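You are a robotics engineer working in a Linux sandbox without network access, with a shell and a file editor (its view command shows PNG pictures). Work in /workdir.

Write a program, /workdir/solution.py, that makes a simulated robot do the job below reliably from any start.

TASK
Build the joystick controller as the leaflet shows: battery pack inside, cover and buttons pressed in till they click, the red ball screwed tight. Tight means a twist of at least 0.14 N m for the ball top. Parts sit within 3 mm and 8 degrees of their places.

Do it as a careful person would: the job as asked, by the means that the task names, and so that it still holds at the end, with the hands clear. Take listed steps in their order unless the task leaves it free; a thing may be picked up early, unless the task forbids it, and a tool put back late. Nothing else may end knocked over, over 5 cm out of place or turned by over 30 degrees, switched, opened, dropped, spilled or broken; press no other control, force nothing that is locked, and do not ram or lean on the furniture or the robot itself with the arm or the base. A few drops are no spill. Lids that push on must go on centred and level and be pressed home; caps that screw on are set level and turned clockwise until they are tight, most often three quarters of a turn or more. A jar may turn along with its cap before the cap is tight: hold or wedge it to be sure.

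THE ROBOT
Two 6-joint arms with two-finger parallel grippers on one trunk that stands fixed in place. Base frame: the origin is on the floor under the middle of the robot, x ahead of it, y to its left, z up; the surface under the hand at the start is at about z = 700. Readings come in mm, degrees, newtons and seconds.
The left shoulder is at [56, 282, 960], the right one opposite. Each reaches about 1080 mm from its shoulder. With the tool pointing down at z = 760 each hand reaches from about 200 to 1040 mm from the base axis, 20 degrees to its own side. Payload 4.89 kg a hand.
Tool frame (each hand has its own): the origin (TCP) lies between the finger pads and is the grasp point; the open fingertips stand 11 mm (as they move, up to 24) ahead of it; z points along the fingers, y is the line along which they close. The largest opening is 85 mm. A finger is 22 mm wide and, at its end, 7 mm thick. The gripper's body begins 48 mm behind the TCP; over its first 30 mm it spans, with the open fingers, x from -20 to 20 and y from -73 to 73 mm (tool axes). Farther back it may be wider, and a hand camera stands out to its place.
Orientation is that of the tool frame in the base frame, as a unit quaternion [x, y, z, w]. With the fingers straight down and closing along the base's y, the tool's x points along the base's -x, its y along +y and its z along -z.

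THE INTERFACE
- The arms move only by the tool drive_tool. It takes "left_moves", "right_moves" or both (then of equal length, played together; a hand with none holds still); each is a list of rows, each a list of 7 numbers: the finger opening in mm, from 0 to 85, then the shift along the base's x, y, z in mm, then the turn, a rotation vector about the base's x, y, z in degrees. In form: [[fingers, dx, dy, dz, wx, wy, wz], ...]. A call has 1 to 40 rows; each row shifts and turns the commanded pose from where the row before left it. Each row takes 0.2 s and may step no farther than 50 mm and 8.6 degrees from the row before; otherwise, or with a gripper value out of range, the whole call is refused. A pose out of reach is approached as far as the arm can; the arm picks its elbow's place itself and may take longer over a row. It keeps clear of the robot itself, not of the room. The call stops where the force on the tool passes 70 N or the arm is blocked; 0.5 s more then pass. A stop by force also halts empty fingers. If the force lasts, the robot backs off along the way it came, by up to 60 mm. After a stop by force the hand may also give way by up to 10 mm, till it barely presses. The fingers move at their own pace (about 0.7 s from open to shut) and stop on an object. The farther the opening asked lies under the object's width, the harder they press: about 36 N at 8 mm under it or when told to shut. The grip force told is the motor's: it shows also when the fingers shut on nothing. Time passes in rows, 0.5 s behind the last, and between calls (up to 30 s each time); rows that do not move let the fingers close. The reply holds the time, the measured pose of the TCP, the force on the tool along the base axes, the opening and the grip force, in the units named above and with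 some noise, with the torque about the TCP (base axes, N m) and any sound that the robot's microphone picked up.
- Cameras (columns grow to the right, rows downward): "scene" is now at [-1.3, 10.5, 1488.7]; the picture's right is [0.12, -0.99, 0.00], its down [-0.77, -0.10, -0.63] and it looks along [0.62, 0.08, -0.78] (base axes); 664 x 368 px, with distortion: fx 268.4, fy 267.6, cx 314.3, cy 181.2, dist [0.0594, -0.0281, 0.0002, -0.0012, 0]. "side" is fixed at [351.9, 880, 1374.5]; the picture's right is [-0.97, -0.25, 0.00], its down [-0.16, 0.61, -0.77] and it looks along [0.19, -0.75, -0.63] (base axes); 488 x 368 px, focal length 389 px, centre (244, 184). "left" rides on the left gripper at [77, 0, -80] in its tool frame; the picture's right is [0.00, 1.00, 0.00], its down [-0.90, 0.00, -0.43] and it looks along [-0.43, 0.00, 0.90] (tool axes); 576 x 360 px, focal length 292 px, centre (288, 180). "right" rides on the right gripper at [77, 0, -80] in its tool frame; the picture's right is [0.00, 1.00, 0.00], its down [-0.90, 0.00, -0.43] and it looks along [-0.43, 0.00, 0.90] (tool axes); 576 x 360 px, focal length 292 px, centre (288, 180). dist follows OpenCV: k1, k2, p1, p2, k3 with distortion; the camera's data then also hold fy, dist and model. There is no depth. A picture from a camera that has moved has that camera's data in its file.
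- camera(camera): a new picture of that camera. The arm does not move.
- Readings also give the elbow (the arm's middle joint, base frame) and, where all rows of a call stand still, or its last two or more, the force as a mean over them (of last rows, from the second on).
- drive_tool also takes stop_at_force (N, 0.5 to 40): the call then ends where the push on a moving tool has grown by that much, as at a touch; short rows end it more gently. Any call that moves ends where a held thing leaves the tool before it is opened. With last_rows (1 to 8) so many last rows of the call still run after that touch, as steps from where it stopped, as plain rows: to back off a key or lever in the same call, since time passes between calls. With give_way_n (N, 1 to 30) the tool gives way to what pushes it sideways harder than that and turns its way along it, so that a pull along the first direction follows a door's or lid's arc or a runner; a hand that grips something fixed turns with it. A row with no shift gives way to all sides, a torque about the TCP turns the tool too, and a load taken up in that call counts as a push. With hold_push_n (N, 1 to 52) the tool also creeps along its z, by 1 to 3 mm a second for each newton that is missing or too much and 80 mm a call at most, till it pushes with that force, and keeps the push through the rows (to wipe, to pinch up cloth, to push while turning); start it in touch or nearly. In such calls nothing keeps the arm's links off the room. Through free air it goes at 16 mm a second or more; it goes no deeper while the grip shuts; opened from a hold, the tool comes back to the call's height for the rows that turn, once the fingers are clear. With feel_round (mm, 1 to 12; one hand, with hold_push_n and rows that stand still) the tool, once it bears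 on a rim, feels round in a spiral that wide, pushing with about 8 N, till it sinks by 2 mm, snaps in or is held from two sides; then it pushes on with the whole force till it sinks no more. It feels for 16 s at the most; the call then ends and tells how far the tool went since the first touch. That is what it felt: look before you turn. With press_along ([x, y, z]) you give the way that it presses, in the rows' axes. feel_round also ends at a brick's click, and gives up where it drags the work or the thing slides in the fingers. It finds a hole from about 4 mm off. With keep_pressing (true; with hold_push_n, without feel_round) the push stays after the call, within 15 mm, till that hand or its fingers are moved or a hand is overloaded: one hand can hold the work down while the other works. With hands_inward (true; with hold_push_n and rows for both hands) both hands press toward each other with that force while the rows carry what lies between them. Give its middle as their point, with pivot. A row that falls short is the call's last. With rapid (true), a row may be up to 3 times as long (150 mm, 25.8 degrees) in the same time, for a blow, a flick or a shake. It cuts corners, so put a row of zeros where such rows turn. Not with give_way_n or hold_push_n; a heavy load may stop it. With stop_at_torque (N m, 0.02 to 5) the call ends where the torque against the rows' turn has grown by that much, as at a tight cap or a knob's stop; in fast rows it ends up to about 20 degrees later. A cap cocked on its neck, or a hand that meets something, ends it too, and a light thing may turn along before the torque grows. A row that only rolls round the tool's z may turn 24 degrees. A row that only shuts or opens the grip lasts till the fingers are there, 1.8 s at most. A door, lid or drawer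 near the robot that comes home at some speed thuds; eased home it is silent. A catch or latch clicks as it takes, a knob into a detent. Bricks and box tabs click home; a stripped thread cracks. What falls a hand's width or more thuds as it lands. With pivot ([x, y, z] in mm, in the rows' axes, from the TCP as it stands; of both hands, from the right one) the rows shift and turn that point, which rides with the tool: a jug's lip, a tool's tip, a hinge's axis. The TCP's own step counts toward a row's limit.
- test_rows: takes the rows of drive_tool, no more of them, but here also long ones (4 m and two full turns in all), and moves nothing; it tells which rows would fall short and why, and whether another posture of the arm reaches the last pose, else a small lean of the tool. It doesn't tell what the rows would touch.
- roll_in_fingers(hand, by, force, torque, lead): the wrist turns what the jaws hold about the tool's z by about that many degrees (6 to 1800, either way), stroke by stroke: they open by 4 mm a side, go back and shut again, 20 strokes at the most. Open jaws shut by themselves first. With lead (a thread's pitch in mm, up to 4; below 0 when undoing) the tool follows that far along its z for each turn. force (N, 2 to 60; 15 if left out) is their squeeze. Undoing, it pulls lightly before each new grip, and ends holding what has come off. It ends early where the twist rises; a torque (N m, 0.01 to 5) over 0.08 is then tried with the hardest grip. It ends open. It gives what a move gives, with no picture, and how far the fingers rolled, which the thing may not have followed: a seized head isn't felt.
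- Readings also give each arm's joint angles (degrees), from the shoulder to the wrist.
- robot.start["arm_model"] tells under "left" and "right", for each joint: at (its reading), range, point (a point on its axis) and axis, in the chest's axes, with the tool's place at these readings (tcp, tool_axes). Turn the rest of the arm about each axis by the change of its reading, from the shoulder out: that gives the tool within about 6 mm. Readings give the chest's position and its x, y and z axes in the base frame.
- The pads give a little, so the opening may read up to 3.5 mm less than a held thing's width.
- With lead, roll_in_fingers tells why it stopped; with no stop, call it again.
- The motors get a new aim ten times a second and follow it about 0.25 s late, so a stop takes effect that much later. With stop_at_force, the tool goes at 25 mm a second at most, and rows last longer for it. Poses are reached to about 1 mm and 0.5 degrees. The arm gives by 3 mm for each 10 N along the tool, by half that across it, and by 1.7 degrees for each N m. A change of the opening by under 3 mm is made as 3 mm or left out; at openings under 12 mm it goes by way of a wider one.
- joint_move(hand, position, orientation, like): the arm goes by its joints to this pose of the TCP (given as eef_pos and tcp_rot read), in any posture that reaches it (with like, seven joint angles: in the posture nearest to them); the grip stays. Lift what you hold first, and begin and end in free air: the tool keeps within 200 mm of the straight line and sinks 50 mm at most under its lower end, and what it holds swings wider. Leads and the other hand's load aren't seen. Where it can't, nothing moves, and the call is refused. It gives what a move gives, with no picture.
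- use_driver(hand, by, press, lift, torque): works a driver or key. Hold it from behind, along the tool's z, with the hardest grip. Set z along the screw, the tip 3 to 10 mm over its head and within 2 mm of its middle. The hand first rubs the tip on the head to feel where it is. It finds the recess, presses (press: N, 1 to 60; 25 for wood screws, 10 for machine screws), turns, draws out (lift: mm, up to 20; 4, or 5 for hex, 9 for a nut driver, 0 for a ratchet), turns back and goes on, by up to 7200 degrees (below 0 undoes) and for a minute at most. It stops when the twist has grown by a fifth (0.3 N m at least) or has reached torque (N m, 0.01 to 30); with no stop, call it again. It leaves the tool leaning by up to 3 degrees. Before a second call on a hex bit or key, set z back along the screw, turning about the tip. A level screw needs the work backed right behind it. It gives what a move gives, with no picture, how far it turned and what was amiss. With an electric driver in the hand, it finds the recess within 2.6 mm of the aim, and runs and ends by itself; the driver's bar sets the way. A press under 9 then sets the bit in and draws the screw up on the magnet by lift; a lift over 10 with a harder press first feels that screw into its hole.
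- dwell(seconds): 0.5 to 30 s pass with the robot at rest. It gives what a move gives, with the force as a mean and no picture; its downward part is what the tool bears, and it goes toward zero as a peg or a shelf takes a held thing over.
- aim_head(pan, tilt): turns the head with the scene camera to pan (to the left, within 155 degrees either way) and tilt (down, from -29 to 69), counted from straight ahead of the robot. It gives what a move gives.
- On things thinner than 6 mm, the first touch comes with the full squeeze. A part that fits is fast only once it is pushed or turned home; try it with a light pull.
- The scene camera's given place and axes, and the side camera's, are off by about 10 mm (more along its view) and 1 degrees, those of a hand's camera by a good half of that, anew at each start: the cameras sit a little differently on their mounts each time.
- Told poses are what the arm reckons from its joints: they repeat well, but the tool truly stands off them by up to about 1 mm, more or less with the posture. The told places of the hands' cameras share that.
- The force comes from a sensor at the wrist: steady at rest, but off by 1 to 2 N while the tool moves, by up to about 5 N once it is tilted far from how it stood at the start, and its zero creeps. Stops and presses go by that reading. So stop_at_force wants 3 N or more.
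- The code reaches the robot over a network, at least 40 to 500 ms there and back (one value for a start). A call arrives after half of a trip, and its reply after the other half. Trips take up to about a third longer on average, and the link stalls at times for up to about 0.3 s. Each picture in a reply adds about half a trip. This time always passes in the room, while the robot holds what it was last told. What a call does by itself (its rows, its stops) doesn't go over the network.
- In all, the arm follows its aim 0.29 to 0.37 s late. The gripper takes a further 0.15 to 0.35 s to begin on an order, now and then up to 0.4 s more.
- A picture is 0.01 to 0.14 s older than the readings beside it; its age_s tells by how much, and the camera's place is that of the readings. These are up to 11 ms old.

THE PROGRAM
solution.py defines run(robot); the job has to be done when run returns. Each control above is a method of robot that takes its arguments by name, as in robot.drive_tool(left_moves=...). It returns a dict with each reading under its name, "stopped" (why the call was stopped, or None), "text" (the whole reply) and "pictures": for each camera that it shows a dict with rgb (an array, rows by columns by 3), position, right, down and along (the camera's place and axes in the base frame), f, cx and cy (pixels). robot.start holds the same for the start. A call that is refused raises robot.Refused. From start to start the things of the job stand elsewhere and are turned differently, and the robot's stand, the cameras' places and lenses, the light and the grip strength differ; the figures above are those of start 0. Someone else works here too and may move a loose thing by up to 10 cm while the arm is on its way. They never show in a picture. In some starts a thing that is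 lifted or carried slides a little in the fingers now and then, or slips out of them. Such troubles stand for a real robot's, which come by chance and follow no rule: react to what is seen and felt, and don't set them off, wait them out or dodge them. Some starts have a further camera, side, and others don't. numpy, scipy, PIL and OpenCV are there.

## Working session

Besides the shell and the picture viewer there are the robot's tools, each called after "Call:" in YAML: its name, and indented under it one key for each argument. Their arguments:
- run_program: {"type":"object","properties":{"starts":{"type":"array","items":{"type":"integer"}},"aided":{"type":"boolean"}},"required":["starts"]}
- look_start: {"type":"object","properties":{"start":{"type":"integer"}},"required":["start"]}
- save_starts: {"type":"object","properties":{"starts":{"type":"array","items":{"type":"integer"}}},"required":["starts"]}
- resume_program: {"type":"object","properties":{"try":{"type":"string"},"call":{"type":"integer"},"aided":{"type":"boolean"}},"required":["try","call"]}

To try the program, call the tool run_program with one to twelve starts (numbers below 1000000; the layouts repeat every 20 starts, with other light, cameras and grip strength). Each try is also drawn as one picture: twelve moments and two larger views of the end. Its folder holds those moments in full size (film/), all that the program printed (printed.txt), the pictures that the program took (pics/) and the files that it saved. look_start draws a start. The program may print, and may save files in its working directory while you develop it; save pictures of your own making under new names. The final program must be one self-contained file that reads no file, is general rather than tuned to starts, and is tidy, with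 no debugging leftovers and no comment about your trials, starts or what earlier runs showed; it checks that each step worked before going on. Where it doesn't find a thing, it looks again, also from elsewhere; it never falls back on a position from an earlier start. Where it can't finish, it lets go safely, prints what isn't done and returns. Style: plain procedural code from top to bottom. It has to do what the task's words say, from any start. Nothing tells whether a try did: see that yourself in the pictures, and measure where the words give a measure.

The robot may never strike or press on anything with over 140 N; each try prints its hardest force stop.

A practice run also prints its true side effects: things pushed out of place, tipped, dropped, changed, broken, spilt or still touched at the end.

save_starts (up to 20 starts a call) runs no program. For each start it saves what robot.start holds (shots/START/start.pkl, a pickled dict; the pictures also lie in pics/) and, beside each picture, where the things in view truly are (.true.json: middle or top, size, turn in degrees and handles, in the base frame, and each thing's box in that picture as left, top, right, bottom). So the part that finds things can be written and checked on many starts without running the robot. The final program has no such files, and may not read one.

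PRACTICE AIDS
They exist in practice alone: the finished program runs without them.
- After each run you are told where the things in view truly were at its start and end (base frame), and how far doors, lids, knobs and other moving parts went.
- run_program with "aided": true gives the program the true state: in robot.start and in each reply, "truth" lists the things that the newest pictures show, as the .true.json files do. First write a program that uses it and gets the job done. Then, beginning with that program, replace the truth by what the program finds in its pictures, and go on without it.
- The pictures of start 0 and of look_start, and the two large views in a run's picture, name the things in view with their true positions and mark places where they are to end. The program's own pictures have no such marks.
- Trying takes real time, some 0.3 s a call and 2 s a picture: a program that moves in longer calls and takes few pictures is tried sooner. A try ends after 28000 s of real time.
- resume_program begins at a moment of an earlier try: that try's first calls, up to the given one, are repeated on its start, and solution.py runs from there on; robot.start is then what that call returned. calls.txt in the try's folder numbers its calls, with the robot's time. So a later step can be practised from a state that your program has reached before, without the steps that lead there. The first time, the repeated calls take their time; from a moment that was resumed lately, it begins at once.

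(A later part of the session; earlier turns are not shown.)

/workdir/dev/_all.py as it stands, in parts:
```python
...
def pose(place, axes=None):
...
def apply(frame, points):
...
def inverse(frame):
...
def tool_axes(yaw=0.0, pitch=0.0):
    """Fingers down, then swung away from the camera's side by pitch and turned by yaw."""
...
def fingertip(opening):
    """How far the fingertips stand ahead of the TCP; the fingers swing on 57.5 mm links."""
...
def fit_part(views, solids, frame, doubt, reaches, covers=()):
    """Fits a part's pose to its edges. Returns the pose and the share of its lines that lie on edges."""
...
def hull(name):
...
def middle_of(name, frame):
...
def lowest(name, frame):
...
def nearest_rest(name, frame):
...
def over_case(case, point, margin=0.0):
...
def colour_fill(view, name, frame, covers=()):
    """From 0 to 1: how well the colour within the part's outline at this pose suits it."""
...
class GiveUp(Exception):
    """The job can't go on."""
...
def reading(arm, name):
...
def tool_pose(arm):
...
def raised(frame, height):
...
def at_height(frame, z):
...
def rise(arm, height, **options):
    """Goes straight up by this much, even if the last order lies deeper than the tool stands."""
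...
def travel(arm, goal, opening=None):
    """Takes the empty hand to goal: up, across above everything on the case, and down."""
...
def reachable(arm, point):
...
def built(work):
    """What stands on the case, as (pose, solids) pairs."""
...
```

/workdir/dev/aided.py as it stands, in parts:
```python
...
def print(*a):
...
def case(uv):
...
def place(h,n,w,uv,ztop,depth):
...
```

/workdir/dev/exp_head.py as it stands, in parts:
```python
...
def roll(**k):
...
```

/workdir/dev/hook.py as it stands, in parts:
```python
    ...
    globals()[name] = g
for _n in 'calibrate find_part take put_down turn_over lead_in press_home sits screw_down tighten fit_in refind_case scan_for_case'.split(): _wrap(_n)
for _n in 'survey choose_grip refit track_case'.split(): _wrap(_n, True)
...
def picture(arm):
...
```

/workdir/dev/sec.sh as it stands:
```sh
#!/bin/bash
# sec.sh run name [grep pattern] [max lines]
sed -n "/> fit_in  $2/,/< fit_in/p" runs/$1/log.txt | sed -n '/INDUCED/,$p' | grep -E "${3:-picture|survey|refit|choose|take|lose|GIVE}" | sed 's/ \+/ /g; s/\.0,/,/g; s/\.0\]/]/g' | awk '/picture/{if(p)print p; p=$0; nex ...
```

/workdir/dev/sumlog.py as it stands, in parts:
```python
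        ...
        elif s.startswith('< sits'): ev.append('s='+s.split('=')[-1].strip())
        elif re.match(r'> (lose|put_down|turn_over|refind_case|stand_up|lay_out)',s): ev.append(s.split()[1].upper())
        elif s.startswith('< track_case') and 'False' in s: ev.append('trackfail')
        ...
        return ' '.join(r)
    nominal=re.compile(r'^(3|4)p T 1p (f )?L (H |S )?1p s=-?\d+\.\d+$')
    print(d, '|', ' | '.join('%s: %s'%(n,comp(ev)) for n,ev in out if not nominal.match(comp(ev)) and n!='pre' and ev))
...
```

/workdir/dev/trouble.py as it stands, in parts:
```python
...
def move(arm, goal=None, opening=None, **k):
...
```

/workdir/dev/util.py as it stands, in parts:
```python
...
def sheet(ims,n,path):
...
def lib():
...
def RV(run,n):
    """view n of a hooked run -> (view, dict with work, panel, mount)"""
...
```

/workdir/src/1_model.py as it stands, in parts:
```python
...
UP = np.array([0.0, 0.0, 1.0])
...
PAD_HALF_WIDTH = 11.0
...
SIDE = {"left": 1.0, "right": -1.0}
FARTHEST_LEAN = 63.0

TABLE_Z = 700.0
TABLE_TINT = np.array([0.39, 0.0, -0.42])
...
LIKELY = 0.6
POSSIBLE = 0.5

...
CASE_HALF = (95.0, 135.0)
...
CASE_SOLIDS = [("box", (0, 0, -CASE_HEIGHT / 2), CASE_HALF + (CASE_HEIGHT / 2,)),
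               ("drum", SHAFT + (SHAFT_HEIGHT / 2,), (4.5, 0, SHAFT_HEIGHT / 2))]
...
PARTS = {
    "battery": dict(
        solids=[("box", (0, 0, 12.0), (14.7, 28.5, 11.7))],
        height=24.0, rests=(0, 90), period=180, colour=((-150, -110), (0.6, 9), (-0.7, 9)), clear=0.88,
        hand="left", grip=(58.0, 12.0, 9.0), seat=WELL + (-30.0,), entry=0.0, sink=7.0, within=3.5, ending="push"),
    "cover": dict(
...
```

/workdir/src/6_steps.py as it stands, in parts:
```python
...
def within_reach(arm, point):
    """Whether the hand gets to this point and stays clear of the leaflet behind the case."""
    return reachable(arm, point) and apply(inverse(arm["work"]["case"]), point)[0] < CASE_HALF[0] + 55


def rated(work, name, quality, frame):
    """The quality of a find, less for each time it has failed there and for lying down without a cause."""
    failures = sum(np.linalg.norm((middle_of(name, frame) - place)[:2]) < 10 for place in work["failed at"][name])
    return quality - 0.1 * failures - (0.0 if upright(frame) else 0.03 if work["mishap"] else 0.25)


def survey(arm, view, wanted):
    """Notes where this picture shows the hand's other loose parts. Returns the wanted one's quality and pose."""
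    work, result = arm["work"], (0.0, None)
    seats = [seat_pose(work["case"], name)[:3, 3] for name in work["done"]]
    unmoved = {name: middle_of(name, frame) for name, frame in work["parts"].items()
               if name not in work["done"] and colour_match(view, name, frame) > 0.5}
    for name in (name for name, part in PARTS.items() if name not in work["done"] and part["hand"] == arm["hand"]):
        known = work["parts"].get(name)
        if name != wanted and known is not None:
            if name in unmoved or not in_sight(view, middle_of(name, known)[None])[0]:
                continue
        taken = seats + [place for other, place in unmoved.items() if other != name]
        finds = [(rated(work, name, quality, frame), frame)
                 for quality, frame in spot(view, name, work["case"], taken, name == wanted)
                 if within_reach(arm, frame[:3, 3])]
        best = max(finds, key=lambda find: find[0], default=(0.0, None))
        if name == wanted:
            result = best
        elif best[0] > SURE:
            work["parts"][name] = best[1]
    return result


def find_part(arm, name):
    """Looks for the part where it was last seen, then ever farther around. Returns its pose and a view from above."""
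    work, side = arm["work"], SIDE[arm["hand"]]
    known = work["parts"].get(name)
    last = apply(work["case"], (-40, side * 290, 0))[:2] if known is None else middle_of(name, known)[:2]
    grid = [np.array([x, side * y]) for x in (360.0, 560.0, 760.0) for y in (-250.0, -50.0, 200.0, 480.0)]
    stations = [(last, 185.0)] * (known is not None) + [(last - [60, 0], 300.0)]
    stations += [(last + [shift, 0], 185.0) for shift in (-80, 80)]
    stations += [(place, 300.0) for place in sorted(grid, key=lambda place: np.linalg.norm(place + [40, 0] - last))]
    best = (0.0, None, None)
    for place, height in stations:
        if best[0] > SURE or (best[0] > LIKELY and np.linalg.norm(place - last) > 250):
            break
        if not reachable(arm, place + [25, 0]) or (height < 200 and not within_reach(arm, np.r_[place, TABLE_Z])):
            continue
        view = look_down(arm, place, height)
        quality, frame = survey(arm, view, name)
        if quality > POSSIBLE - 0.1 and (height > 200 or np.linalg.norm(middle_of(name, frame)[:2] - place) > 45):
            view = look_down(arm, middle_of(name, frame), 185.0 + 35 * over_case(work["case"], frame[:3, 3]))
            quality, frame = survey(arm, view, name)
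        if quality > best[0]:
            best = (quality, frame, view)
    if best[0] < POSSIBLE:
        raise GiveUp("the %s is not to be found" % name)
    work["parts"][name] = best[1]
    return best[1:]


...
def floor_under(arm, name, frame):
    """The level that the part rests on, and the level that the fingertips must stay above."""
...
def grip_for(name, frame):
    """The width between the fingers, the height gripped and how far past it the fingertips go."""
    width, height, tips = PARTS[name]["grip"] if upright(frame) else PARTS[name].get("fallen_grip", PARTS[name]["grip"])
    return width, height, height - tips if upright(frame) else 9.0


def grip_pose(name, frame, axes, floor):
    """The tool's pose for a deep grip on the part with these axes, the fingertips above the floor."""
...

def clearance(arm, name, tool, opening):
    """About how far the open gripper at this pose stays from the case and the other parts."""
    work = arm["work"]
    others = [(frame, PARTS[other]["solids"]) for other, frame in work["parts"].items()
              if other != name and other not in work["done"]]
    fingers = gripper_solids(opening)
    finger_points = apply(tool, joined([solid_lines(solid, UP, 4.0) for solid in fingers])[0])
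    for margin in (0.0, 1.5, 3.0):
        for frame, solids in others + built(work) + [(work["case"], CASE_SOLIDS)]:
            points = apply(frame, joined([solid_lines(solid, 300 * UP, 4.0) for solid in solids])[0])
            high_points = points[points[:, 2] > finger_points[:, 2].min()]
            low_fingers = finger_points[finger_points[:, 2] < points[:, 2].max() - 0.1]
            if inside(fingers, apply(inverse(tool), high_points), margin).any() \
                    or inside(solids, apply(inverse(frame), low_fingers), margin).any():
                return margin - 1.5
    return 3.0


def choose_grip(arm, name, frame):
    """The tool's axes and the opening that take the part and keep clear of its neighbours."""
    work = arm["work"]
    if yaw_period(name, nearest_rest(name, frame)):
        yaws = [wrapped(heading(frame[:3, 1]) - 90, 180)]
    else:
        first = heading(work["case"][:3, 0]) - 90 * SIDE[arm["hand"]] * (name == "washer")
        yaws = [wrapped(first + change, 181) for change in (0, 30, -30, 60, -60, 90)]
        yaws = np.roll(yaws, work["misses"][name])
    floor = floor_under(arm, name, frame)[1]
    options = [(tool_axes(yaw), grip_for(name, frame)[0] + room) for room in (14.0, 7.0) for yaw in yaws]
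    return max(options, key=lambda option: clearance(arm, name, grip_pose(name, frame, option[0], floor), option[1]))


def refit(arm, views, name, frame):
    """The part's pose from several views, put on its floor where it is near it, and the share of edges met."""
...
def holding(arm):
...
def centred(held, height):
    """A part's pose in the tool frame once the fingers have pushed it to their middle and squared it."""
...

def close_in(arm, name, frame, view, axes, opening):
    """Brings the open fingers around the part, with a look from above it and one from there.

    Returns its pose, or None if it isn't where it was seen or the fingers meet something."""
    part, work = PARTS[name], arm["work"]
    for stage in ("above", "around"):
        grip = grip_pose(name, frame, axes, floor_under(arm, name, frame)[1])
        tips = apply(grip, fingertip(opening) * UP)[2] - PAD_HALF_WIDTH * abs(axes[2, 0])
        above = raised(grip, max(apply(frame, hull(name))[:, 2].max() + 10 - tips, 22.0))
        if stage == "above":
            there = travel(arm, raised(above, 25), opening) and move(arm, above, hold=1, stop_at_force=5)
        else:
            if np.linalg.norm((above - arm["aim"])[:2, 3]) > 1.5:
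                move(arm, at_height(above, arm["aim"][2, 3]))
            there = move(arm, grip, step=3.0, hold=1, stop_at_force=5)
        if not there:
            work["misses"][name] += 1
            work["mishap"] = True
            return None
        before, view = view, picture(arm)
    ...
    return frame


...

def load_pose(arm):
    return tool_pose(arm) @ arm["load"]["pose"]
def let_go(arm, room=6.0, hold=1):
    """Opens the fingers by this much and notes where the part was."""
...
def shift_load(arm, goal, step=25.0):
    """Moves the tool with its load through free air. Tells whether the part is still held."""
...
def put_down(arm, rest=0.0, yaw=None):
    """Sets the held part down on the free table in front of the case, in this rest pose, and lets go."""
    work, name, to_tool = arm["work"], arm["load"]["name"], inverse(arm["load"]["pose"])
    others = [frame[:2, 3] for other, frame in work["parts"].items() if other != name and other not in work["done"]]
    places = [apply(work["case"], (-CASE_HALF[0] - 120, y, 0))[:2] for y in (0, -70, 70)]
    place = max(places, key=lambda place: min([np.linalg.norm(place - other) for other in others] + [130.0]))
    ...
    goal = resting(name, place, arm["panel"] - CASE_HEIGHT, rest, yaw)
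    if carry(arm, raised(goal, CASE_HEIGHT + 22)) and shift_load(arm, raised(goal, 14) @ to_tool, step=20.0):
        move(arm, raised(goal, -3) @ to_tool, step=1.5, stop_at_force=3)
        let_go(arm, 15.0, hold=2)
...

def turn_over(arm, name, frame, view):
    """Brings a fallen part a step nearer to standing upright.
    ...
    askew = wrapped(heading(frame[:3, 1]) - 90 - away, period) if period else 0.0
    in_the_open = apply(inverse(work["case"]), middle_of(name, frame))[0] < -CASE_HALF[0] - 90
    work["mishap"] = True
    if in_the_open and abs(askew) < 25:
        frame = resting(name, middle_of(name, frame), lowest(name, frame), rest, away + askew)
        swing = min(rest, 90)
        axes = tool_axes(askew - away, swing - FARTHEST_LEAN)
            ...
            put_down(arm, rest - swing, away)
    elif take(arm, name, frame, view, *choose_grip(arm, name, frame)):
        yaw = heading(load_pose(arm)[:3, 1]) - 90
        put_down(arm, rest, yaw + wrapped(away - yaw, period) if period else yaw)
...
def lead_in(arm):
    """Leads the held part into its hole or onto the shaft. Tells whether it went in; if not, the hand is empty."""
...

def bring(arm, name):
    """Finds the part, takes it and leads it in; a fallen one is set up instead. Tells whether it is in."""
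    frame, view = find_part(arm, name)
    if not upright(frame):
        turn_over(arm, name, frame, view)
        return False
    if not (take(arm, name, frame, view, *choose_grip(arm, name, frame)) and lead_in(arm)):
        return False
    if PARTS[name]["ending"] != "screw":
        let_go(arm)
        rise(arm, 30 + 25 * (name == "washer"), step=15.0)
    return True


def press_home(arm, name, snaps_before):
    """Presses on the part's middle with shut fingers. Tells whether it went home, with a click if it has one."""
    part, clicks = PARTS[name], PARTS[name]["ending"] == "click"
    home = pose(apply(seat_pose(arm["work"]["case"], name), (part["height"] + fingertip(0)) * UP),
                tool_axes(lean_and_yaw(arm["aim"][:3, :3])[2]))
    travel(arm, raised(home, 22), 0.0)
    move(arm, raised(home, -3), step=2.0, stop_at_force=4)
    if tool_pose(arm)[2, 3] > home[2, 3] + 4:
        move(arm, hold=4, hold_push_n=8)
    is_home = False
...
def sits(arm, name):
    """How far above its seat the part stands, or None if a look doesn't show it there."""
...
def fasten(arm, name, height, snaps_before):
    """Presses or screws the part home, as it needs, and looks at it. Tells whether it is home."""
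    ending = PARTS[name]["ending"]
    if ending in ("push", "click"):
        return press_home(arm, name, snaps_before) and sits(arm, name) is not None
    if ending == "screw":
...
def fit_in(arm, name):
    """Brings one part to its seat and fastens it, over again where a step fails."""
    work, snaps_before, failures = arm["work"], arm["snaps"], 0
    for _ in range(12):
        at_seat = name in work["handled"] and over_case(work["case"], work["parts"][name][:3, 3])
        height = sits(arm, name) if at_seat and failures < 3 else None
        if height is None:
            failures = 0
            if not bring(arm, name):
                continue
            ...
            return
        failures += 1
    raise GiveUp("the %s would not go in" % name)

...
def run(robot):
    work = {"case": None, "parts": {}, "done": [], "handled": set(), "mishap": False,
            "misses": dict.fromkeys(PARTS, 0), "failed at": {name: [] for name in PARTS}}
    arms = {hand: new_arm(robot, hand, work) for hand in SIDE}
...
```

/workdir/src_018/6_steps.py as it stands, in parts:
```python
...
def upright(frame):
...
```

```bash
cd /workdir && python3 - <<'E'
import re
p='src/6_steps.py'; s=open(p).read()
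def rep(a,b):
    global s
    assert s.count(a)==1,(s.count(a),a)
    s=s.replace(a,b)
rep('''    """Whether the hand gets to this point and stays clear of the leaflet behind the case."""
    return reachable(arm, point) and apply(inverse(arm["work"]["case"]), point)[0] < CASE_HALF[0] + 55


def rated(work, name, quality, frame):
    """The quality of a find, less for each time it has failed there and for lying down without a cause."""
    failures = sum(np.linalg.norm((middle_of(name, frame) - place)[:2]) < 10 for place in work["failed at"][name])
    return quality - 0.1 * failures - (0.0 if upright(frame) else 0.03 if work["mishap"] else 0.25)
''','''    """Whether the hand gets to this point and stays clear of the leaflet behind the case."""
    ahead, aside, _ = apply(inverse(arm["work"]["case"]), point)
    return reachable(arm, point) and ahead < CASE_HALF[0] + (55 if abs(aside) < 2 * CASE_HALF[1] else 70)


def failures(work, name, frame):
    """The poses about this place in which the part was thought to be and could not be taken."""
    return [other for other in work["failed at"][name]
            if np.linalg.norm((middle_of(name, frame) - middle_of(name, other))[:2]) < 10]


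def rated(work, name, quality, frame):
    """The quality of a find, less for each time it has failed there and for lying down without a cause."""
    doubt = sum(0.15 if other[:3, 2] @ frame[:3, 2] > 0.9 else 0.05 for other in failures(work, name, frame))
    return quality - doubt - (0.0 if upright(frame) else 0.03 if work["mishap"] else 0.25)
''')
rep('''                 if within_reach(arm, frame[:3, 3])]''','''                 if quality > POSSIBLE and within_reach(arm, middle_of(name, frame))]''')
rep('''        if quality > POSSIBLE - 0.1 and (height > 200''','''        if frame is not None and (height > 200''')
rep('''    if best[0] < POSSIBLE:
        raise GiveUp("the %s is not to be found" % name)''','''    if best[1] is None:
        raise GiveUp("the %s is not to be found" % name)''')
rep('''    return width, height, height - tips if upright(frame) else 9.0''','''    return width, height, height - tips if upright(frame) else 6.0''')
rep('''    """About how far the open gripper at this pose stays from the case and the other parts."""
    work = arm["work"]
    others = [(frame, PARTS[other]["solids"]) for other, frame in work["parts"].items()
              if other != name and other not in work["done"]]
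''','''    """About how far the open gripper at this pose stays from things, and the loose part that it meets, if any."""
    work = arm["work"]
    things = [(None, frame, solids) for frame, solids in built(work) + [(work["case"], CASE_SOLIDS)]]
    things += [(other, frame, PARTS[other]["solids"]) for other, frame in loose_parts(work, name).items()]
''')
rep('''        for frame, solids in others + built(work) + [(work["case"], CASE_SOLIDS)]:''','''        for other, frame, solids in things:''')
rep('''                return margin - 1.5
    return 3.0
''','''                return margin - 1.5, other if margin == 0 else None
    return 3.0, None
''')
rep('''def clearance(arm''','''def loose_parts(work, but):
    return {name: frame for name, frame in work["parts"].items() if name != but and name not in work["done"]}


def clearance(arm''')
rep('''    """The tool's axes and the opening that take the part and keep clear of its neighbours."""''','''    """The tool's axes and the opening that keep clearest of the part's neighbours, and the one still in the way."""''')
rep('''        yaws = np.roll(yaws, work["misses"][name])
    floor = floor_under(arm, name, frame)[1]
    options = [(tool_axes(yaw), grip_for(name, frame)[0] + room) for room in (14.0, 7.0) for yaw in yaws]
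    return max(options, key=lambda option: clearance(arm, name, grip_pose(name, frame, option[0], floor), option[1]))
''','''        yaws = np.roll(yaws, len(failures(work, name, frame)))
    floor, best = floor_under(arm, name, frame)[1], None
    for opening in grip_for(name, frame)[0] + np.array([14.0, 7.0]):
        for axes in map(tool_axes, yaws):
            room, neighbour = clearance(arm, name, grip_pose(name, frame, axes, floor), opening)
            if best is None or room > best[0]:
                best = (room, axes, opening, neighbour)
    return best[1:]
''')
a=s.index('def close_in('); b=s.index('def load_pose(')
s=s[:a]+'''def mistaken(view, name, frame):
    """Whether the colour at this pose suits another part of the same shape better."""
    twins = [other for other, part in PARTS.items() if part["solids"] == PARTS[name]["solids"]]
    return max(colour_fill(view, other, frame) for other in twins) > colour_fill(view, name, frame) + 0.4


def close_in(arm, name, frame, view, axes, opening):
    """Brings the open fingers around the part, with a look from above it and one from there.

    Returns its pose, or None if it isn't where it was seen or the fingers meet something."""
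    part = PARTS[name]
    for stage in ("above", "around"):
        grip = grip_pose(name, frame, axes, floor_under(arm, name, frame)[1])
        tips = apply(grip, fingertip(opening) * UP)[2] - PAD_HALF_WIDTH * abs(axes[2, 0])
        above = raised(grip, max(apply(frame, hull(name))[:, 2].max() + 10 - tips, 22.0))
        if stage == "above":
            there = travel(arm, raised(above, 25), opening) and move(arm, above, hold=1, stop_at_force=5)
        else:
            if np.linalg.norm((above - arm["aim"])[:2, 3]) > 1.5:
                move(arm, at_height(above, arm["aim"][2, 3]))
            there = move(arm, grip, step=3.0, hold=1, stop_at_force=5)
            if not there and tool_pose(arm)[2, 3] < grip[2, 3] + 3:
                there = move(arm, raised(arm["aim"], 1.0), hold=1)
        if not there:
            arm["work"]["mishap"] = True
            return None
        before, view = view, picture(arm)
        closer, share = refit(arm, [before, view], name, frame)
        newest = fit_part([view], part["solids"], closer, (0.3,) * 6, (2,))[1]
        if min(share, newest) < 0.55 * part["clear"] or np.linalg.norm((closer - frame)[:2, 3]) > 4 \\
                or (stage == "above" and mistaken(view, name, closer)):
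            return None
        frame = arm["work"]["parts"][name] = closer
    return frame


def lift(arm):
    """Lifts the gripped part clear of its place. Tells whether it is still held."""
    name = arm["load"]["name"]
    arm["work"]["handled"].add(name)
    arm["work"]["failed at"][name] = []
    top = raised(arm["aim"], max(arm["panel"] + 22 - lowest(name, load_pose(arm)), 35.0))
    return shift_load(arm, raised(arm["aim"], 12), step=6.0) and shift_load(arm, top)


def take(arm, name, frame, view, axes, opening):
    """Grips the part and lifts it. Tells whether it is in the hand."""
    closer = close_in(arm, name, frame, view, axes, opening)
    if closer is not None:
        width, height, _ = grip_for(name, closer)
        move(arm, opening=width - 10, hold=2)
        arm["load"] = {"name": name, "width": width, "pose": centred(inverse(tool_pose(arm)) @ closer, height)}
        if holding(arm):
            return lift(arm)
        arm["load"] = None
        move(arm, opening=opening, hold=1)
    arm["work"]["failed at"][name].append(frame)
    rise(arm, 50)
    return False


def fish_out(arm, name, frame, axes):
    """Grips a part that lies in no plain pose as it comes, and lifts it. Tells whether it is in the hand."""
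    sizes = np.sort(np.ptp(hull(name), axis=0))
    opening = min(np.hypot(*sizes[1:]) + 8, 85.0)
    tips = floor_under(arm, name, frame)[1] + 10
    grip = pose(np.r_[middle_of(name, frame)[:2], tips + fingertip(opening)], axes)
    if travel(arm, raised(grip, 50), opening) and colour_fill(picture(arm), name, frame) > 0.2:
        move(arm, grip, step=3.0, stop_at_force=5)
        if tool_pose(arm)[2, 3] < grip[2, 3] + 8:
            move(arm, raised(arm["aim"], 2.0), opening=0.0, hold=4)
            if reading(arm, "width") > sizes[0] - 8:
                arm["load"] = {"name": name, "width": reading(arm, "width"), "pose": inverse(tool_pose(arm)) @ frame}
                return lift(arm)
            move(arm, opening=opening, hold=1)
    arm["work"]["failed at"][name].append(frame)
    rise(arm, 50)
    return False


'''+s[b:]
rep('''    others = [frame[:2, 3] for other, frame in work["parts"].items() if other != name and other not in work["done"]]
''','''    others = [frame[:2, 3] for frame in loose_parts(work, name).values()]
''')
rep('''shift_load(arm, raised(goal, 14) @ to_tool, step=20.0):
        move(arm, raised(goal, -3) @ to_tool, step=1.5, stop_at_force=3)''','''shift_load(arm, raised(goal, 25) @ to_tool, step=20.0):
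        move(arm, raised(goal, -3) @ to_tool, step=1.5, stop_at_force=3)''')
rep('''def turn_over(arm''','''def in_the_open(work, name, frame):
    return apply(inverse(work["case"]), middle_of(name, frame))[0] < -CASE_HALF[0] - 90


def turn_over(arm''')
rep('''    in_the_open = apply(inverse(work["case"]), middle_of(name, frame))[0] < -CASE_HALF[0] - 90
    work["mishap"] = True
    if in_the_open and abs(askew) < 25:''','''    work["mishap"] = True
    if in_the_open(work, name, frame) and abs(askew) < 25:''')
rep('''        swing = min(rest, 90)''','''        swing = min(rest, FARTHEST_SWING)''')
rep('''    elif take(arm, name, frame, view, *choose_grip(arm, name, frame)):
        yaw =''','''    elif take(arm, name, frame, view, *choose_grip(arm, name, frame)[:2]):
        yaw =''')
a=s.index('def bring('); b=s.index('def press_home(')
s=s[:a]+'''def bring(arm, name):
    """Finds the part, takes it and leads it in, or else does one step to get at it. Tells whether it is in."""
    work = arm["work"]
    frame, view = find_part(arm, name)
    axes, opening, neighbour = choose_grip(arm, name, frame)
    if neighbour and not work["failed at"][neighbour]:
        frame, view = find_part(arm, neighbour)
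        if take(arm, neighbour, frame, view, *choose_grip(arm, neighbour, frame)[:2]):
            put_down(arm, nearest_rest(neighbour, frame))
    elif len(failures(work, name, frame)) % 3 == 2 and name != "washer" and not in_the_open(work, name, frame):
        if fish_out(arm, name, frame, axes):
            put_down(arm, nearest_rest(name, frame))
    elif not upright(frame):
        turn_over(arm, name, frame, view)
    elif take(arm, name, frame, view, axes, opening) and lead_in(arm):
        if PARTS[name]["ending"] != "screw":
            let_go(arm)
            rise(arm, 30 + 25 * (name == "washer"), step=15.0)
        return True
    return False


'''+s[b:]
rep('''    """Presses or screws the part home, as it needs, and looks at it. Tells whether it is home."""''','''    """Presses or screws the part home, as it needs. Tells whether it is home."""''')
rep('''        return press_home(arm, name, snaps_before) and sits(arm, name) is not None''','''        return press_home(arm, name, snaps_before)''')
rep('''    work, snaps_before, failures = arm["work"], arm["snaps"], 0
    for _ in range(12):
        at_seat = name in work["handled"] and over_case(work["case"], work["parts"][name][:3, 3])
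        height = sits(arm, name) if at_seat and failures < 3 else None
        if height is None:
            failures = 0
''','''    work, snaps_before, attempts = arm["work"], arm["snaps"], 0
    for _ in range(16):
        at_seat = name in work["handled"] and over_case(work["case"], work["parts"][name][:3, 3])
        height = sits(arm, name) if at_seat and attempts < 3 else None
        if height is None:
            snaps_before, attempts = arm["snaps"], 0
''')
rep('''        failures += 1
''','''        attempts += 1
''')
rep('''            "misses": dict.fromkeys(PARTS, 0), "failed at": {name: [] for name in PARTS}}''','''            "failed at": {name: [] for name in PARTS}}''')
open(p,'w').write(s)
p='src/1_model.py'; s=open(p).read()
rep('''FARTHEST_LEAN = 63.0
''','''FARTHEST_LEAN = 63.0
FARTHEST_SWING = 97.0
''')
rep('POSSIBLE = 0.5','POSSIBLE = 0.45')
open(p,'w').write(s)
p='dev/hook.py'; s=open(p).read()
rep("calibrate find_part take put_down","calibrate find_part take fish_out put_down")
open(p,'w').write(s)
p='dev/sumlog.py'; s=open(p).read()
rep("(lose|put_down|","(lose|fish_out|put_down|")
rep(r"(H |S )?1p s=-?\d+\.\d+$",r"(H|(S )?1p s=-?\d+\.\d+)$")
open(p,'w').write(s)
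E
cat > dev/plan2.py <<'E'

ONLY = ['battery', 'cover', 'sleeve', 'washer', 'ball']
PLAN = dict(battery=(0.1, 60, 0), cover=(0.1, 62, 0), sleeve=(0.3, 40, 90), washer=(0.2, 0, 0))
E
dev/build.sh dev/hook.py dev/plan2.py dev/trouble.py; python3 -c "
import json,glob
for f in glob.glob('shots/0/pics/*scene*.true.json'):
    for t in json.load(open(f))['things']:
        if 'tray' in t['name']: print(t)"
```

```text
1533 solution.py
{'name': 'button tray', 'centre': [622.0, -190.0, 706.0], 'size': [200.0, 300.0, 12.0], 'yaw': -85.0, 'tilt': 0, 'foot_top_z': [700.0, 712.0], 'box': [362, 159, 429, 228]}
{'name': 'lever parts tray', 'centre': [625.0, 375.0, 708.0], 'size': [200.0, 300.0, 17.0], 'yaw': -90.0, 'tilt': 0, 'foot_top_z': [700.0, 717.0], 'box': [202, 145, 276, 211]}
```

Call:
run_program:
  starts: [3,10,14]
  aided: true

```text
start 3: the program ran to its end; ended at 990 s after 554 calls; force stops 0; side effects: none; picture: runs/020_start3/film.png
truly, at the start (base frame, mm): battery pack middle [590.0, 175.0, 717.0], turned -90.0 degrees; lever sleeve middle [457.0, 305.0, 716.0], turned 143.0 degrees; dust washer middle [485.0, 135.0, 714.0], turned -90.0 degrees; red arcade button middle [541.0, -335.0, 721.0], turned -180.0 degrees; yellow arcade button middle [677.0, -415.0, 721.0], turned -180.0 degrees; green arcade button middle [609.0, -335.0, 721.0], turned -180.0 degrees; blue arcade button middle [609.0, -415.0, 721.0], turned -180.0 degrees; orange arcade button middle [541.0, -415.0, 721.0], turned -180.0 degrees; teal arcade button middle [473.0, -335.0, 721.0], turned -180.0 degrees; small white arcade button middle [473.0, -415.0, 721.0], turned -180.0 degrees; small pink arcade button middle [677.0, -335.0, 721.0], turned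 -180.0 degrees; battery cover middle [670.0, 175.0, 714.0], turned -90.0 degrees; ball top middle [537.0, 175.0, 721.0], turned -180.0 degrees; button tray middle [575.0, -375.0, 706.0], turned -90.0 degrees; joystick controller case middle [590.0, -100.0, 748.0], turned -90.0 degrees; lever parts tray middle [575.0, 175.0, 708.0], turned -90.0 degrees
truly, at the end (base frame, mm): 
GIVEUP the washer is not to be found
The controller is built.
cpu 29 s, pictures 186

start 10: the program ran to its end; ended at 1663 s after 955 calls; force stops 0; side effects: none; picture: runs/020_start10/film.png
truly, at the start (base frame, mm): battery pack middle [742.0, 307.0, 717.0], turned -91.0 degrees; lever sleeve middle [619.0, 463.0, 716.0], turned 8.0 degrees; dust washer middle [636.0, 270.0, 714.0], turned -91.0 degrees; red arcade button middle [691.0, -185.0, 721.0], turned -180.0 degrees; yellow arcade button middle [827.0, -265.0, 721.0], turned -180.0 degrees; green arcade button middle [759.0, -185.0, 721.0], turned 180.0 degrees; blue arcade button middle [759.0, -265.0, 721.0], turned 180.0 degrees; orange arcade button middle [691.0, -265.0, 721.0], turned -180.0 degrees; teal arcade button middle [623.0, -185.0, 721.0], turned -180.0 degrees; small white arcade button middle [623.0, -265.0, 721.0], turned 180.0 degrees; small pink arcade button middle [827.0, -185.0, 721.0], turned 180.0 degrees; battery cover middle [822.0, 305.0, 714.0], turned -91.0 degrees; ball top middle [689.0, 308.0, 721.0], turned 179.0 degrees; button tray middle [725.0, -225.0, 706.0], turned -90.0 degrees; lever parts tray middle [727.0, 307.0, 708.0], turned -91.0 degrees; joystick controller case middle [740.0, 50.0, 748.0], turned -90.0 degrees
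truly, at the end (base frame, mm): battery pack middle [808.0, 120.0, 735.0], turned -89.0 degrees; lever sleeve middle [845.0, 259.0, 712.0], turned 145.0 degrees; dust washer middle [714.0, 128.0, 754.0], turned -86.0 degrees; red arcade button middle [691.0, -185.0, 721.0], turned -180.0 degrees; yellow arcade button middle [827.0, -265.0, 721.0], turned -180.0 degrees; green arcade button middle [759.0, -185.0, 721.0], turned 180.0 degrees; blue arcade button middle [759.0, -265.0, 721.0], turned 180.0 degrees; orange arcade button middle [691.0, -265.0, 721.0], turned -180.0 degrees; teal arcade button middle [623.0, -185.0, 721.0], turned -180.0 degrees; small white arcade button middle [623.0, -265.0, 721.0], turned 180.0 degrees; small pink arcade button middle [827.0, -185.0, 721.0], turned 180.0 degrees; battery cover middle [808.0, 120.0, 758.0], turned -89.0 degrees; ball top middle [715.0, 128.0, 803.0], turned 177.0 degrees; lever parts tray middle [727.0, 307.0, 708.0], turned -91.0 degrees
GIVEUP the sleeve would not go in
The controller is built.
cpu 117 s, pictures 358

start 14: the program ran to its end; ended at 1085 s after 560 calls; force stops 0; side effects: none; picture: runs/020_start14/film.png
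truly, at the start (base frame, mm): battery pack middle [640.0, 325.0, 717.0], turned -90.0 degrees; lever sleeve middle [500.0, 472.0, 716.0], turned -147.0 degrees; dust washer middle [535.0, 285.0, 714.0], turned -90.0 degrees; red arcade button middle [589.0, -179.0, 721.0], turned -177.0 degrees; yellow arcade button middle [728.0, -253.0, 721.0], turned -177.0 degrees; green arcade button middle [657.0, -176.0, 721.0], turned -177.0 degrees; blue arcade button middle [660.0, -256.0, 721.0], turned -177.0 degrees; orange arcade button middle [593.0, -259.0, 721.0], turned -177.0 degrees; teal arcade button middle [521.0, -182.0, 721.0], turned -177.0 degrees; small white arcade button middle [525.0, -262.0, 721.0], turned -177.0 degrees; small pink arcade button middle [725.0, -173.0, 721.0], turned -177.0 degrees; battery cover middle [720.0, 325.0, 714.0], turned -90.0 degrees; ball top middle [587.0, 325.0, 721.0], turned -180.0 degrees; lever parts tray middle [625.0, 325.0, 708.0], turned -90.0 degrees; game chip middle [810.0, 400.0, 703.0], turned 90.0 degrees; game chip middle [911.0, 500.0, 837.0], turned 91.0 degrees
truly, at the end (base frame, mm): battery pack middle [707.0, 119.0, 735.0], turned 90.0 degrees; lever sleeve middle [614.0, 128.0, 769.0], turned -31.0 degrees; dust washer middle [565.0, 213.0, 708.0], turned -114.0 degrees; red arcade button middle [589.0, -179.0, 721.0], turned -177.0 degrees; yellow arcade button middle [728.0, -253.0, 721.0], turned -177.0 degrees; green arcade button middle [657.0, -176.0, 721.0], turned -177.0 degrees; blue arcade button middle [660.0, -256.0, 721.0], turned -177.0 degrees; orange arcade button middle [593.0, -259.0, 721.0], turned -177.0 degrees; teal arcade button middle [521.0, -182.0, 721.0],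 turned -177.0 degrees; small white arcade button middle [525.0, -262.0, 721.0], turned -177.0 degrees; small pink arcade button middle [725.0, -173.0, 721.0], turned -177.0 degrees; battery cover middle [708.0, 120.0, 758.0], turned -90.0 degrees; ball top middle [615.0, 128.0, 802.0], turned 123.0 degrees; lever parts tray middle [625.0, 325.0, 708.0], turned -90.0 degrees; game chip middle [810.0, 520.0, 703.0], turned 90.0 degrees; game chip middle [810.0, 480.0, 703.0], turned 90.0 degrees
GIVEUP the washer is not to be found
The controller is built.
cpu 29 s, pictures 177
```

```bash
cd /workdir
python3 dev/sumlog.py '020*' | cut -c1-1500
```

```text
runs/020_start10 | battery: 4p T [drop 0.10 lean 60] LOSE Lfail 1p lying0. TURN_OVER 2p T PUT_DOWN 1p lying-0. TURN_OVER 2p T PUT_DOWN 3p T 1p L H | cover: 3p T [drop 0.10 lean 62] LOSE Lfail 3p T 1p f L H | sleeve: 3p T [drop 0.30 lean 40] THUD LOSE Lfail 4p lying0. TURN_OVER 1p Tfail 1p lying0. TURN_OVER 1p Tfail 9p lying0. FISH_OUT 15p Tfail 23p lying-0. TURN_OVER 1p Tfail 1p s=None 27p lying0. TURN_OVER 1p Tfail 27p Tfail 25p lying-0. TURN_OVER 1p Tfail 1p s=None 27p Tfail 1p s=None 27p lying0. TURN_OVER 1p Tfail 28p lying0. TURN_OVER short short short Tfail 2p short short 2p short short 23p short Tfail 3p short short 3p short short short short short short Tfail short short 1p short short 1p short short 1p short short 1p short short 1p short short 21p lying0. TURN_OVER 1p Tfail 2p short short 2p short short 25p short short Tfail | washer: 3p T [drop 0.20 lean 0] THUD LOSE Lfail 3p T 1p L 1p s=-0.68
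    sits [] [] Non -0.6 2.1 | feel ['cover']
runs/020_start14 | battery: 3p Tfail 4p T [drop 0.10 lean 60] LOSE Lfail 1p lying0. TURN_OVER 2p T PUT_DOWN 1p lying-0. TURN_OVER 2p T PUT_DOWN 3p T 1p L H | cover: 3p T [drop 0.10 lean 62] LOSE Lfail 3p T 1p L H | sleeve: 3p T [drop 0.30 lean 40] THUD LOSE Lfail 2p lying-0. TURN_OVER 2p T PUT_DOWN 1p lying0. TURN_OVER 2p T PUT_DOWN 3p T 1p f L 1p s=-0.90 | washer: 3p T [drop 0.20 lean 0] THUD LOSE Lfail 4p Tfail 12p Tfail 21p Tfail 21p Tfail 20p Tfail 22p Tfail 20p
    sits [] [] -0.9 [] -0.5 | feel ['sleeve']
runs/020_start3 | battery: 4p T [drop 0.10 lean 60] LOSE Lfail 3p T 1p L H | cover: 3p T [drop 0.10 lean 62] LOSE Lfail 3p T 1p L H | sleeve: 3p T [drop 0.30 lean 40] THUD LOSE Lfail 2p lying-0. TURN_OVER 2p T PUT_DOWN 1p lying-0. TURN_OVER 2p T PUT_DOWN 3p T 1p L 1p s=-0.51 | washer: 3p T [drop 0.20 lean 0] THUD LOSE Lfail 3p Tfail 14p Tfail 14p Tfail 22p Tfail 22p Tfail 21p Tfail 22p Tfail 20p
    sits [] [] -0.5 [] -0.3 | feel []
```

```bash
cd /workdir && dev/sec.sh 020_start10 sleeve 'picture|survey|refit|choose|take|lose|GIVE|fish|stop_at' 24 170; echo;  dev/sec.sh 020_start3 washer 'picture|survey|refit|choose|take|lose|GIVE|drive l .3|stop_at' 16 170; echo; dev/sec.sh 020_start14 washer 'picture|survey|refit|choose|take|lose|GIVE|drive l .3|stop_at' 18 170
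```

```text
 > lose P[647.8 361.8 818.9] z[0.01 0.01 1. ] y-0.6
 picture 35 [([848, 256, 712], 146, 90)]  (0.46, P[654.3 141.8 711. ] z[1. 0. 0.] y0.2)
 picture 36 [([848, 256, 712], 146, 90)]  (0.73, P[841.4 243.2 709.9] z[0.54 0.84 0. ] y57.0)
 picture 37 [([848, 256, 712], 146, 90)]  (0.80, P[844.2 240.2 710.9] z[0.48 0.88 0. ] y61.4)
 picture 38 [([848, 256, 712], 146, 90)]  (1.00, P[838.9 242.3 710.8] z[0.56 0.83 0. ] y55.8)
 < choose_grip sleeve = (R[ 0. 0. 56.], 28.00, None)
 < choose_grip sleeve = (R[ 0. 0. 56.], 28.00, None)
 > take sleeve P[838.9 242.3 710.8] z[0.56 0.83 0. ] y55.8 view38 R[ 0. 0. 56.] 28.00
 . drive l (28, array([ 0., 0., -25., 0., 0., 0.])) {'stop_at_force': 5} at [851.4, 260.6, 752.7] F [0.4, -0.1, 0.5] w 27.5 t 325.3
 picture 39 [([848, 256, 712], 146, 90)]  (P[838.8 242.5 711.4] z[0.56 0.83 0. ] y55.6, 0.91)
 . drive l (28, array([ -0. , 0.1, -21.8, 0. , 0. , 0. ])) {'stop_at_force': 5} at [851.9, 260.6, 735.1] F [0.5, -0.1, 0.7] w 27.5 t 328.3
 < take = False
 picture 40 [([848, 256, 712], 146, 90)]  (0.83, P[839. 242.4 711.5] z[0.56 0.83 0. ] y55.9)
 < choose_grip sleeve = (R[ 0. 0. 56.], 28.00, None)
 < choose_grip sleeve = (R[ 0. 0. 56.], 28.00, None)
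 > take sleeve P[839. 242.4 711.5] z[0.56 0.83 0. ] y55.9 view40 R[ 0. 0. 56.] 28.00
 . drive l (28, array([ 0., 0., -25., 0., 0., 0.])) {'stop_at_force': 5} at [851.8, 260.5, 752.3] F [0.6, -0.3, 0.1] w 28.1 t 340.0
 picture 41 [([848, 256, 712], 146, 90)]  (P[838.8 242.6 711.4] z[0.56 0.83 0. ] y55.6, 0.90)
 . drive l (28, array([ -0.1, 0.2, -22.5, 0. , 0. , 0. ])) {'stop_at_force': 5} at [852, 260.3, 734.9] F [0.5, 0, 0.5] w 28.1 t 342.9
 < take = False
 picture 42 [([848, 256, 712], 146, 90)]  (0.69, P[839.1 242.6 711. ] z[0.56 0.83 0. ] y55.8)
 picture 43 [([848, 256, 712], 146, 90)]  (0.69, P[840.1 242. 710.3] z[0.56 0.83 0. ] y56.2)
 picture 44 [([848, 256, 712], 146, 90)]  (0.70, P[838.9 242.7 711.3] z[0.56 0.83 0. ] y55.6)
 picture 45 [([848, 256, 712], 146, 90)]  (0.52, P[843. 265. 703.3] z[-0. 0. 1.] y0.0)

 . drive l (30, array([0., 0., 0., 0., 0., 0.])) at [517.9, 66.6, 824.8] F [-0.1, 0.2, -0.3] w 29.4 t 344.6
 > lose P[517.8 67.1 809. ] z[ 0.01 -0. 1. ] y-89.5
 picture 44   (0.89, P[516.8 53.2 701.7] z[0. 0. 1.] y0.0)
 < choose_grip washer = (R[ 0. -0. -90.], 54.00, None)
 > take washer P[516.8 53.2 701.7] z[0. 0. 1.] y0.0 view44 R[ 0. -0. -90.] 54.00
 . drive l (54, array([ 0., 0., -25., 0., 0., 0.])) {'stop_at_force': 5} at [516, 52.9, 745.1] F [0.3, 0.2, 0.5] w 54.4 t 359.6
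 picture 45   (P[516.6 53.4 700.3] z[0. 0. 1.] y0, 0.65)
 . drive l (54, array([ -0.2, 0.2, -22. , 0. , 0. , 0. ])) {'stop_at_force': 5} at [515.7, 52.9, 722.6] F [0.4, -0.6, 0.7] w 54.4 t 362.3
 picture 46   (P[516.3 53.8 700.3] z[-0. 0. 1.] y-0, 0.46)
 < take = False
 picture 47   (0.78, P[516.5 53. 701.4] z[-0. -0. 1.] y0.0)
 picture 48   (0.77, P[515.4 52.5 705.3] z[ 0. -0. 1.] y-0.0)
 picture 49   (0.73, P[516.3 53.1 702.3] z[ 0. -0. 1.] y0.0)
 picture 50   (0.75, P[514.8 53.3 703.9] z[-0. -0. 1.] y0.0)
 picture 51   (0.69, P[516.3 53.2 702.2] z[ 0. -0. 1.] y0.0)
 picture 52   (0.00, None)

 . drive l (30, array([0., 0., 0., 0., 0., 0.])) at [568.9, 219.3, 827.8] F [0.2, 1, -0.4] w 29.4 t 446.9
 > lose P[568.9 219.1 810.5] z[-0. 0. 1.] y-89.8
 picture 53 [([565, 213, 708], -114, 22)]  (0.79, P[566.5 212.8 700.8] z[-0. -0. 1.] y0.0)
 picture 54 [([565, 213, 708], -114, 22)]  (0.86, P[567.4 212.8 701.9] z[-0. -0. 1.] y0.0)
 picture 55 [([565, 213, 708], -114, 22)]  (0.84, P[566.2 212.8 701.1] z[-0. -0. 1.] y0.0)
 < choose_grip washer = (R[ 0. -0. -90.], 54.00, None)
 > take washer P[566.2 212.8 701.1] z[-0. -0. 1.] y0.0 view55 R[ 0. -0. -90.] 54.00
 . drive l (54, array([ 0., 0., -25., 0., 0., 0.])) {'stop_at_force': 5} at [566.6, 212.9, 745.5] F [-1.1, 0.7, 0.5] w 54.4 t 466.2
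 picture 56 [([565, 213, 708], -114, 22)]  (P[566.5 212.6 700.3] z[-0. -0. 1.] y-0, 0.60)
 < take = False
 picture 57 [([565, 213, 708], -114, 22)]  (0.65, P[566.4 212.5 700.7] z[-0. -0. 1.] y0.0)
 picture 58 [([565, 213, 708], -114, 22)]  (0.74, P[567. 213. 702.3] z[-0. -0. 1.] y0.0)
 picture 59 [([565, 213, 708], -114, 22)]  (0.66, P[566.3 212.8 700.7] z[-0. -0. 1.] y0.0)
 picture 60 [([565, 213, 708], -114, 22)]  (0.37, P[567.5 212.5 703.4] z[-0. -0. 1.] y0.0)
 picture 61 [([565, 213, 708], -114, 22)]  (0.67, P[566.5 212.7 700.6] z[-0. -0. 1.] y0.0)
 picture 62 [([565, 213, 708], -114, 22)]  (0.00, None)
 picture 63 [([565, 213, 708], -114, 22)]  (0.84, P[566.7 213. 701. ] z[-0. -0. 1.] y0.0)
 picture 64 [([565, 213, 708], -114, 22)]  (0.68, P[566.1 212.5 700.7] z[-0. -0. 1.] y0.0)
```

```bash
cd /workdir && python3 - <<'E'
import sys; sys.path.insert(0,'dev')
from util import *
m=lib(); ims=[]
for run,n in (('020_start10',39),('020_start3',45),('020_start3',46),('020_start14',56)):
    v,d=RV(run,n); ims.append(np.clip(v['rgb'],0,255).astype(np.uint8))
sheet(ims,2,'c.png')
E
```

```text
(no output)
```

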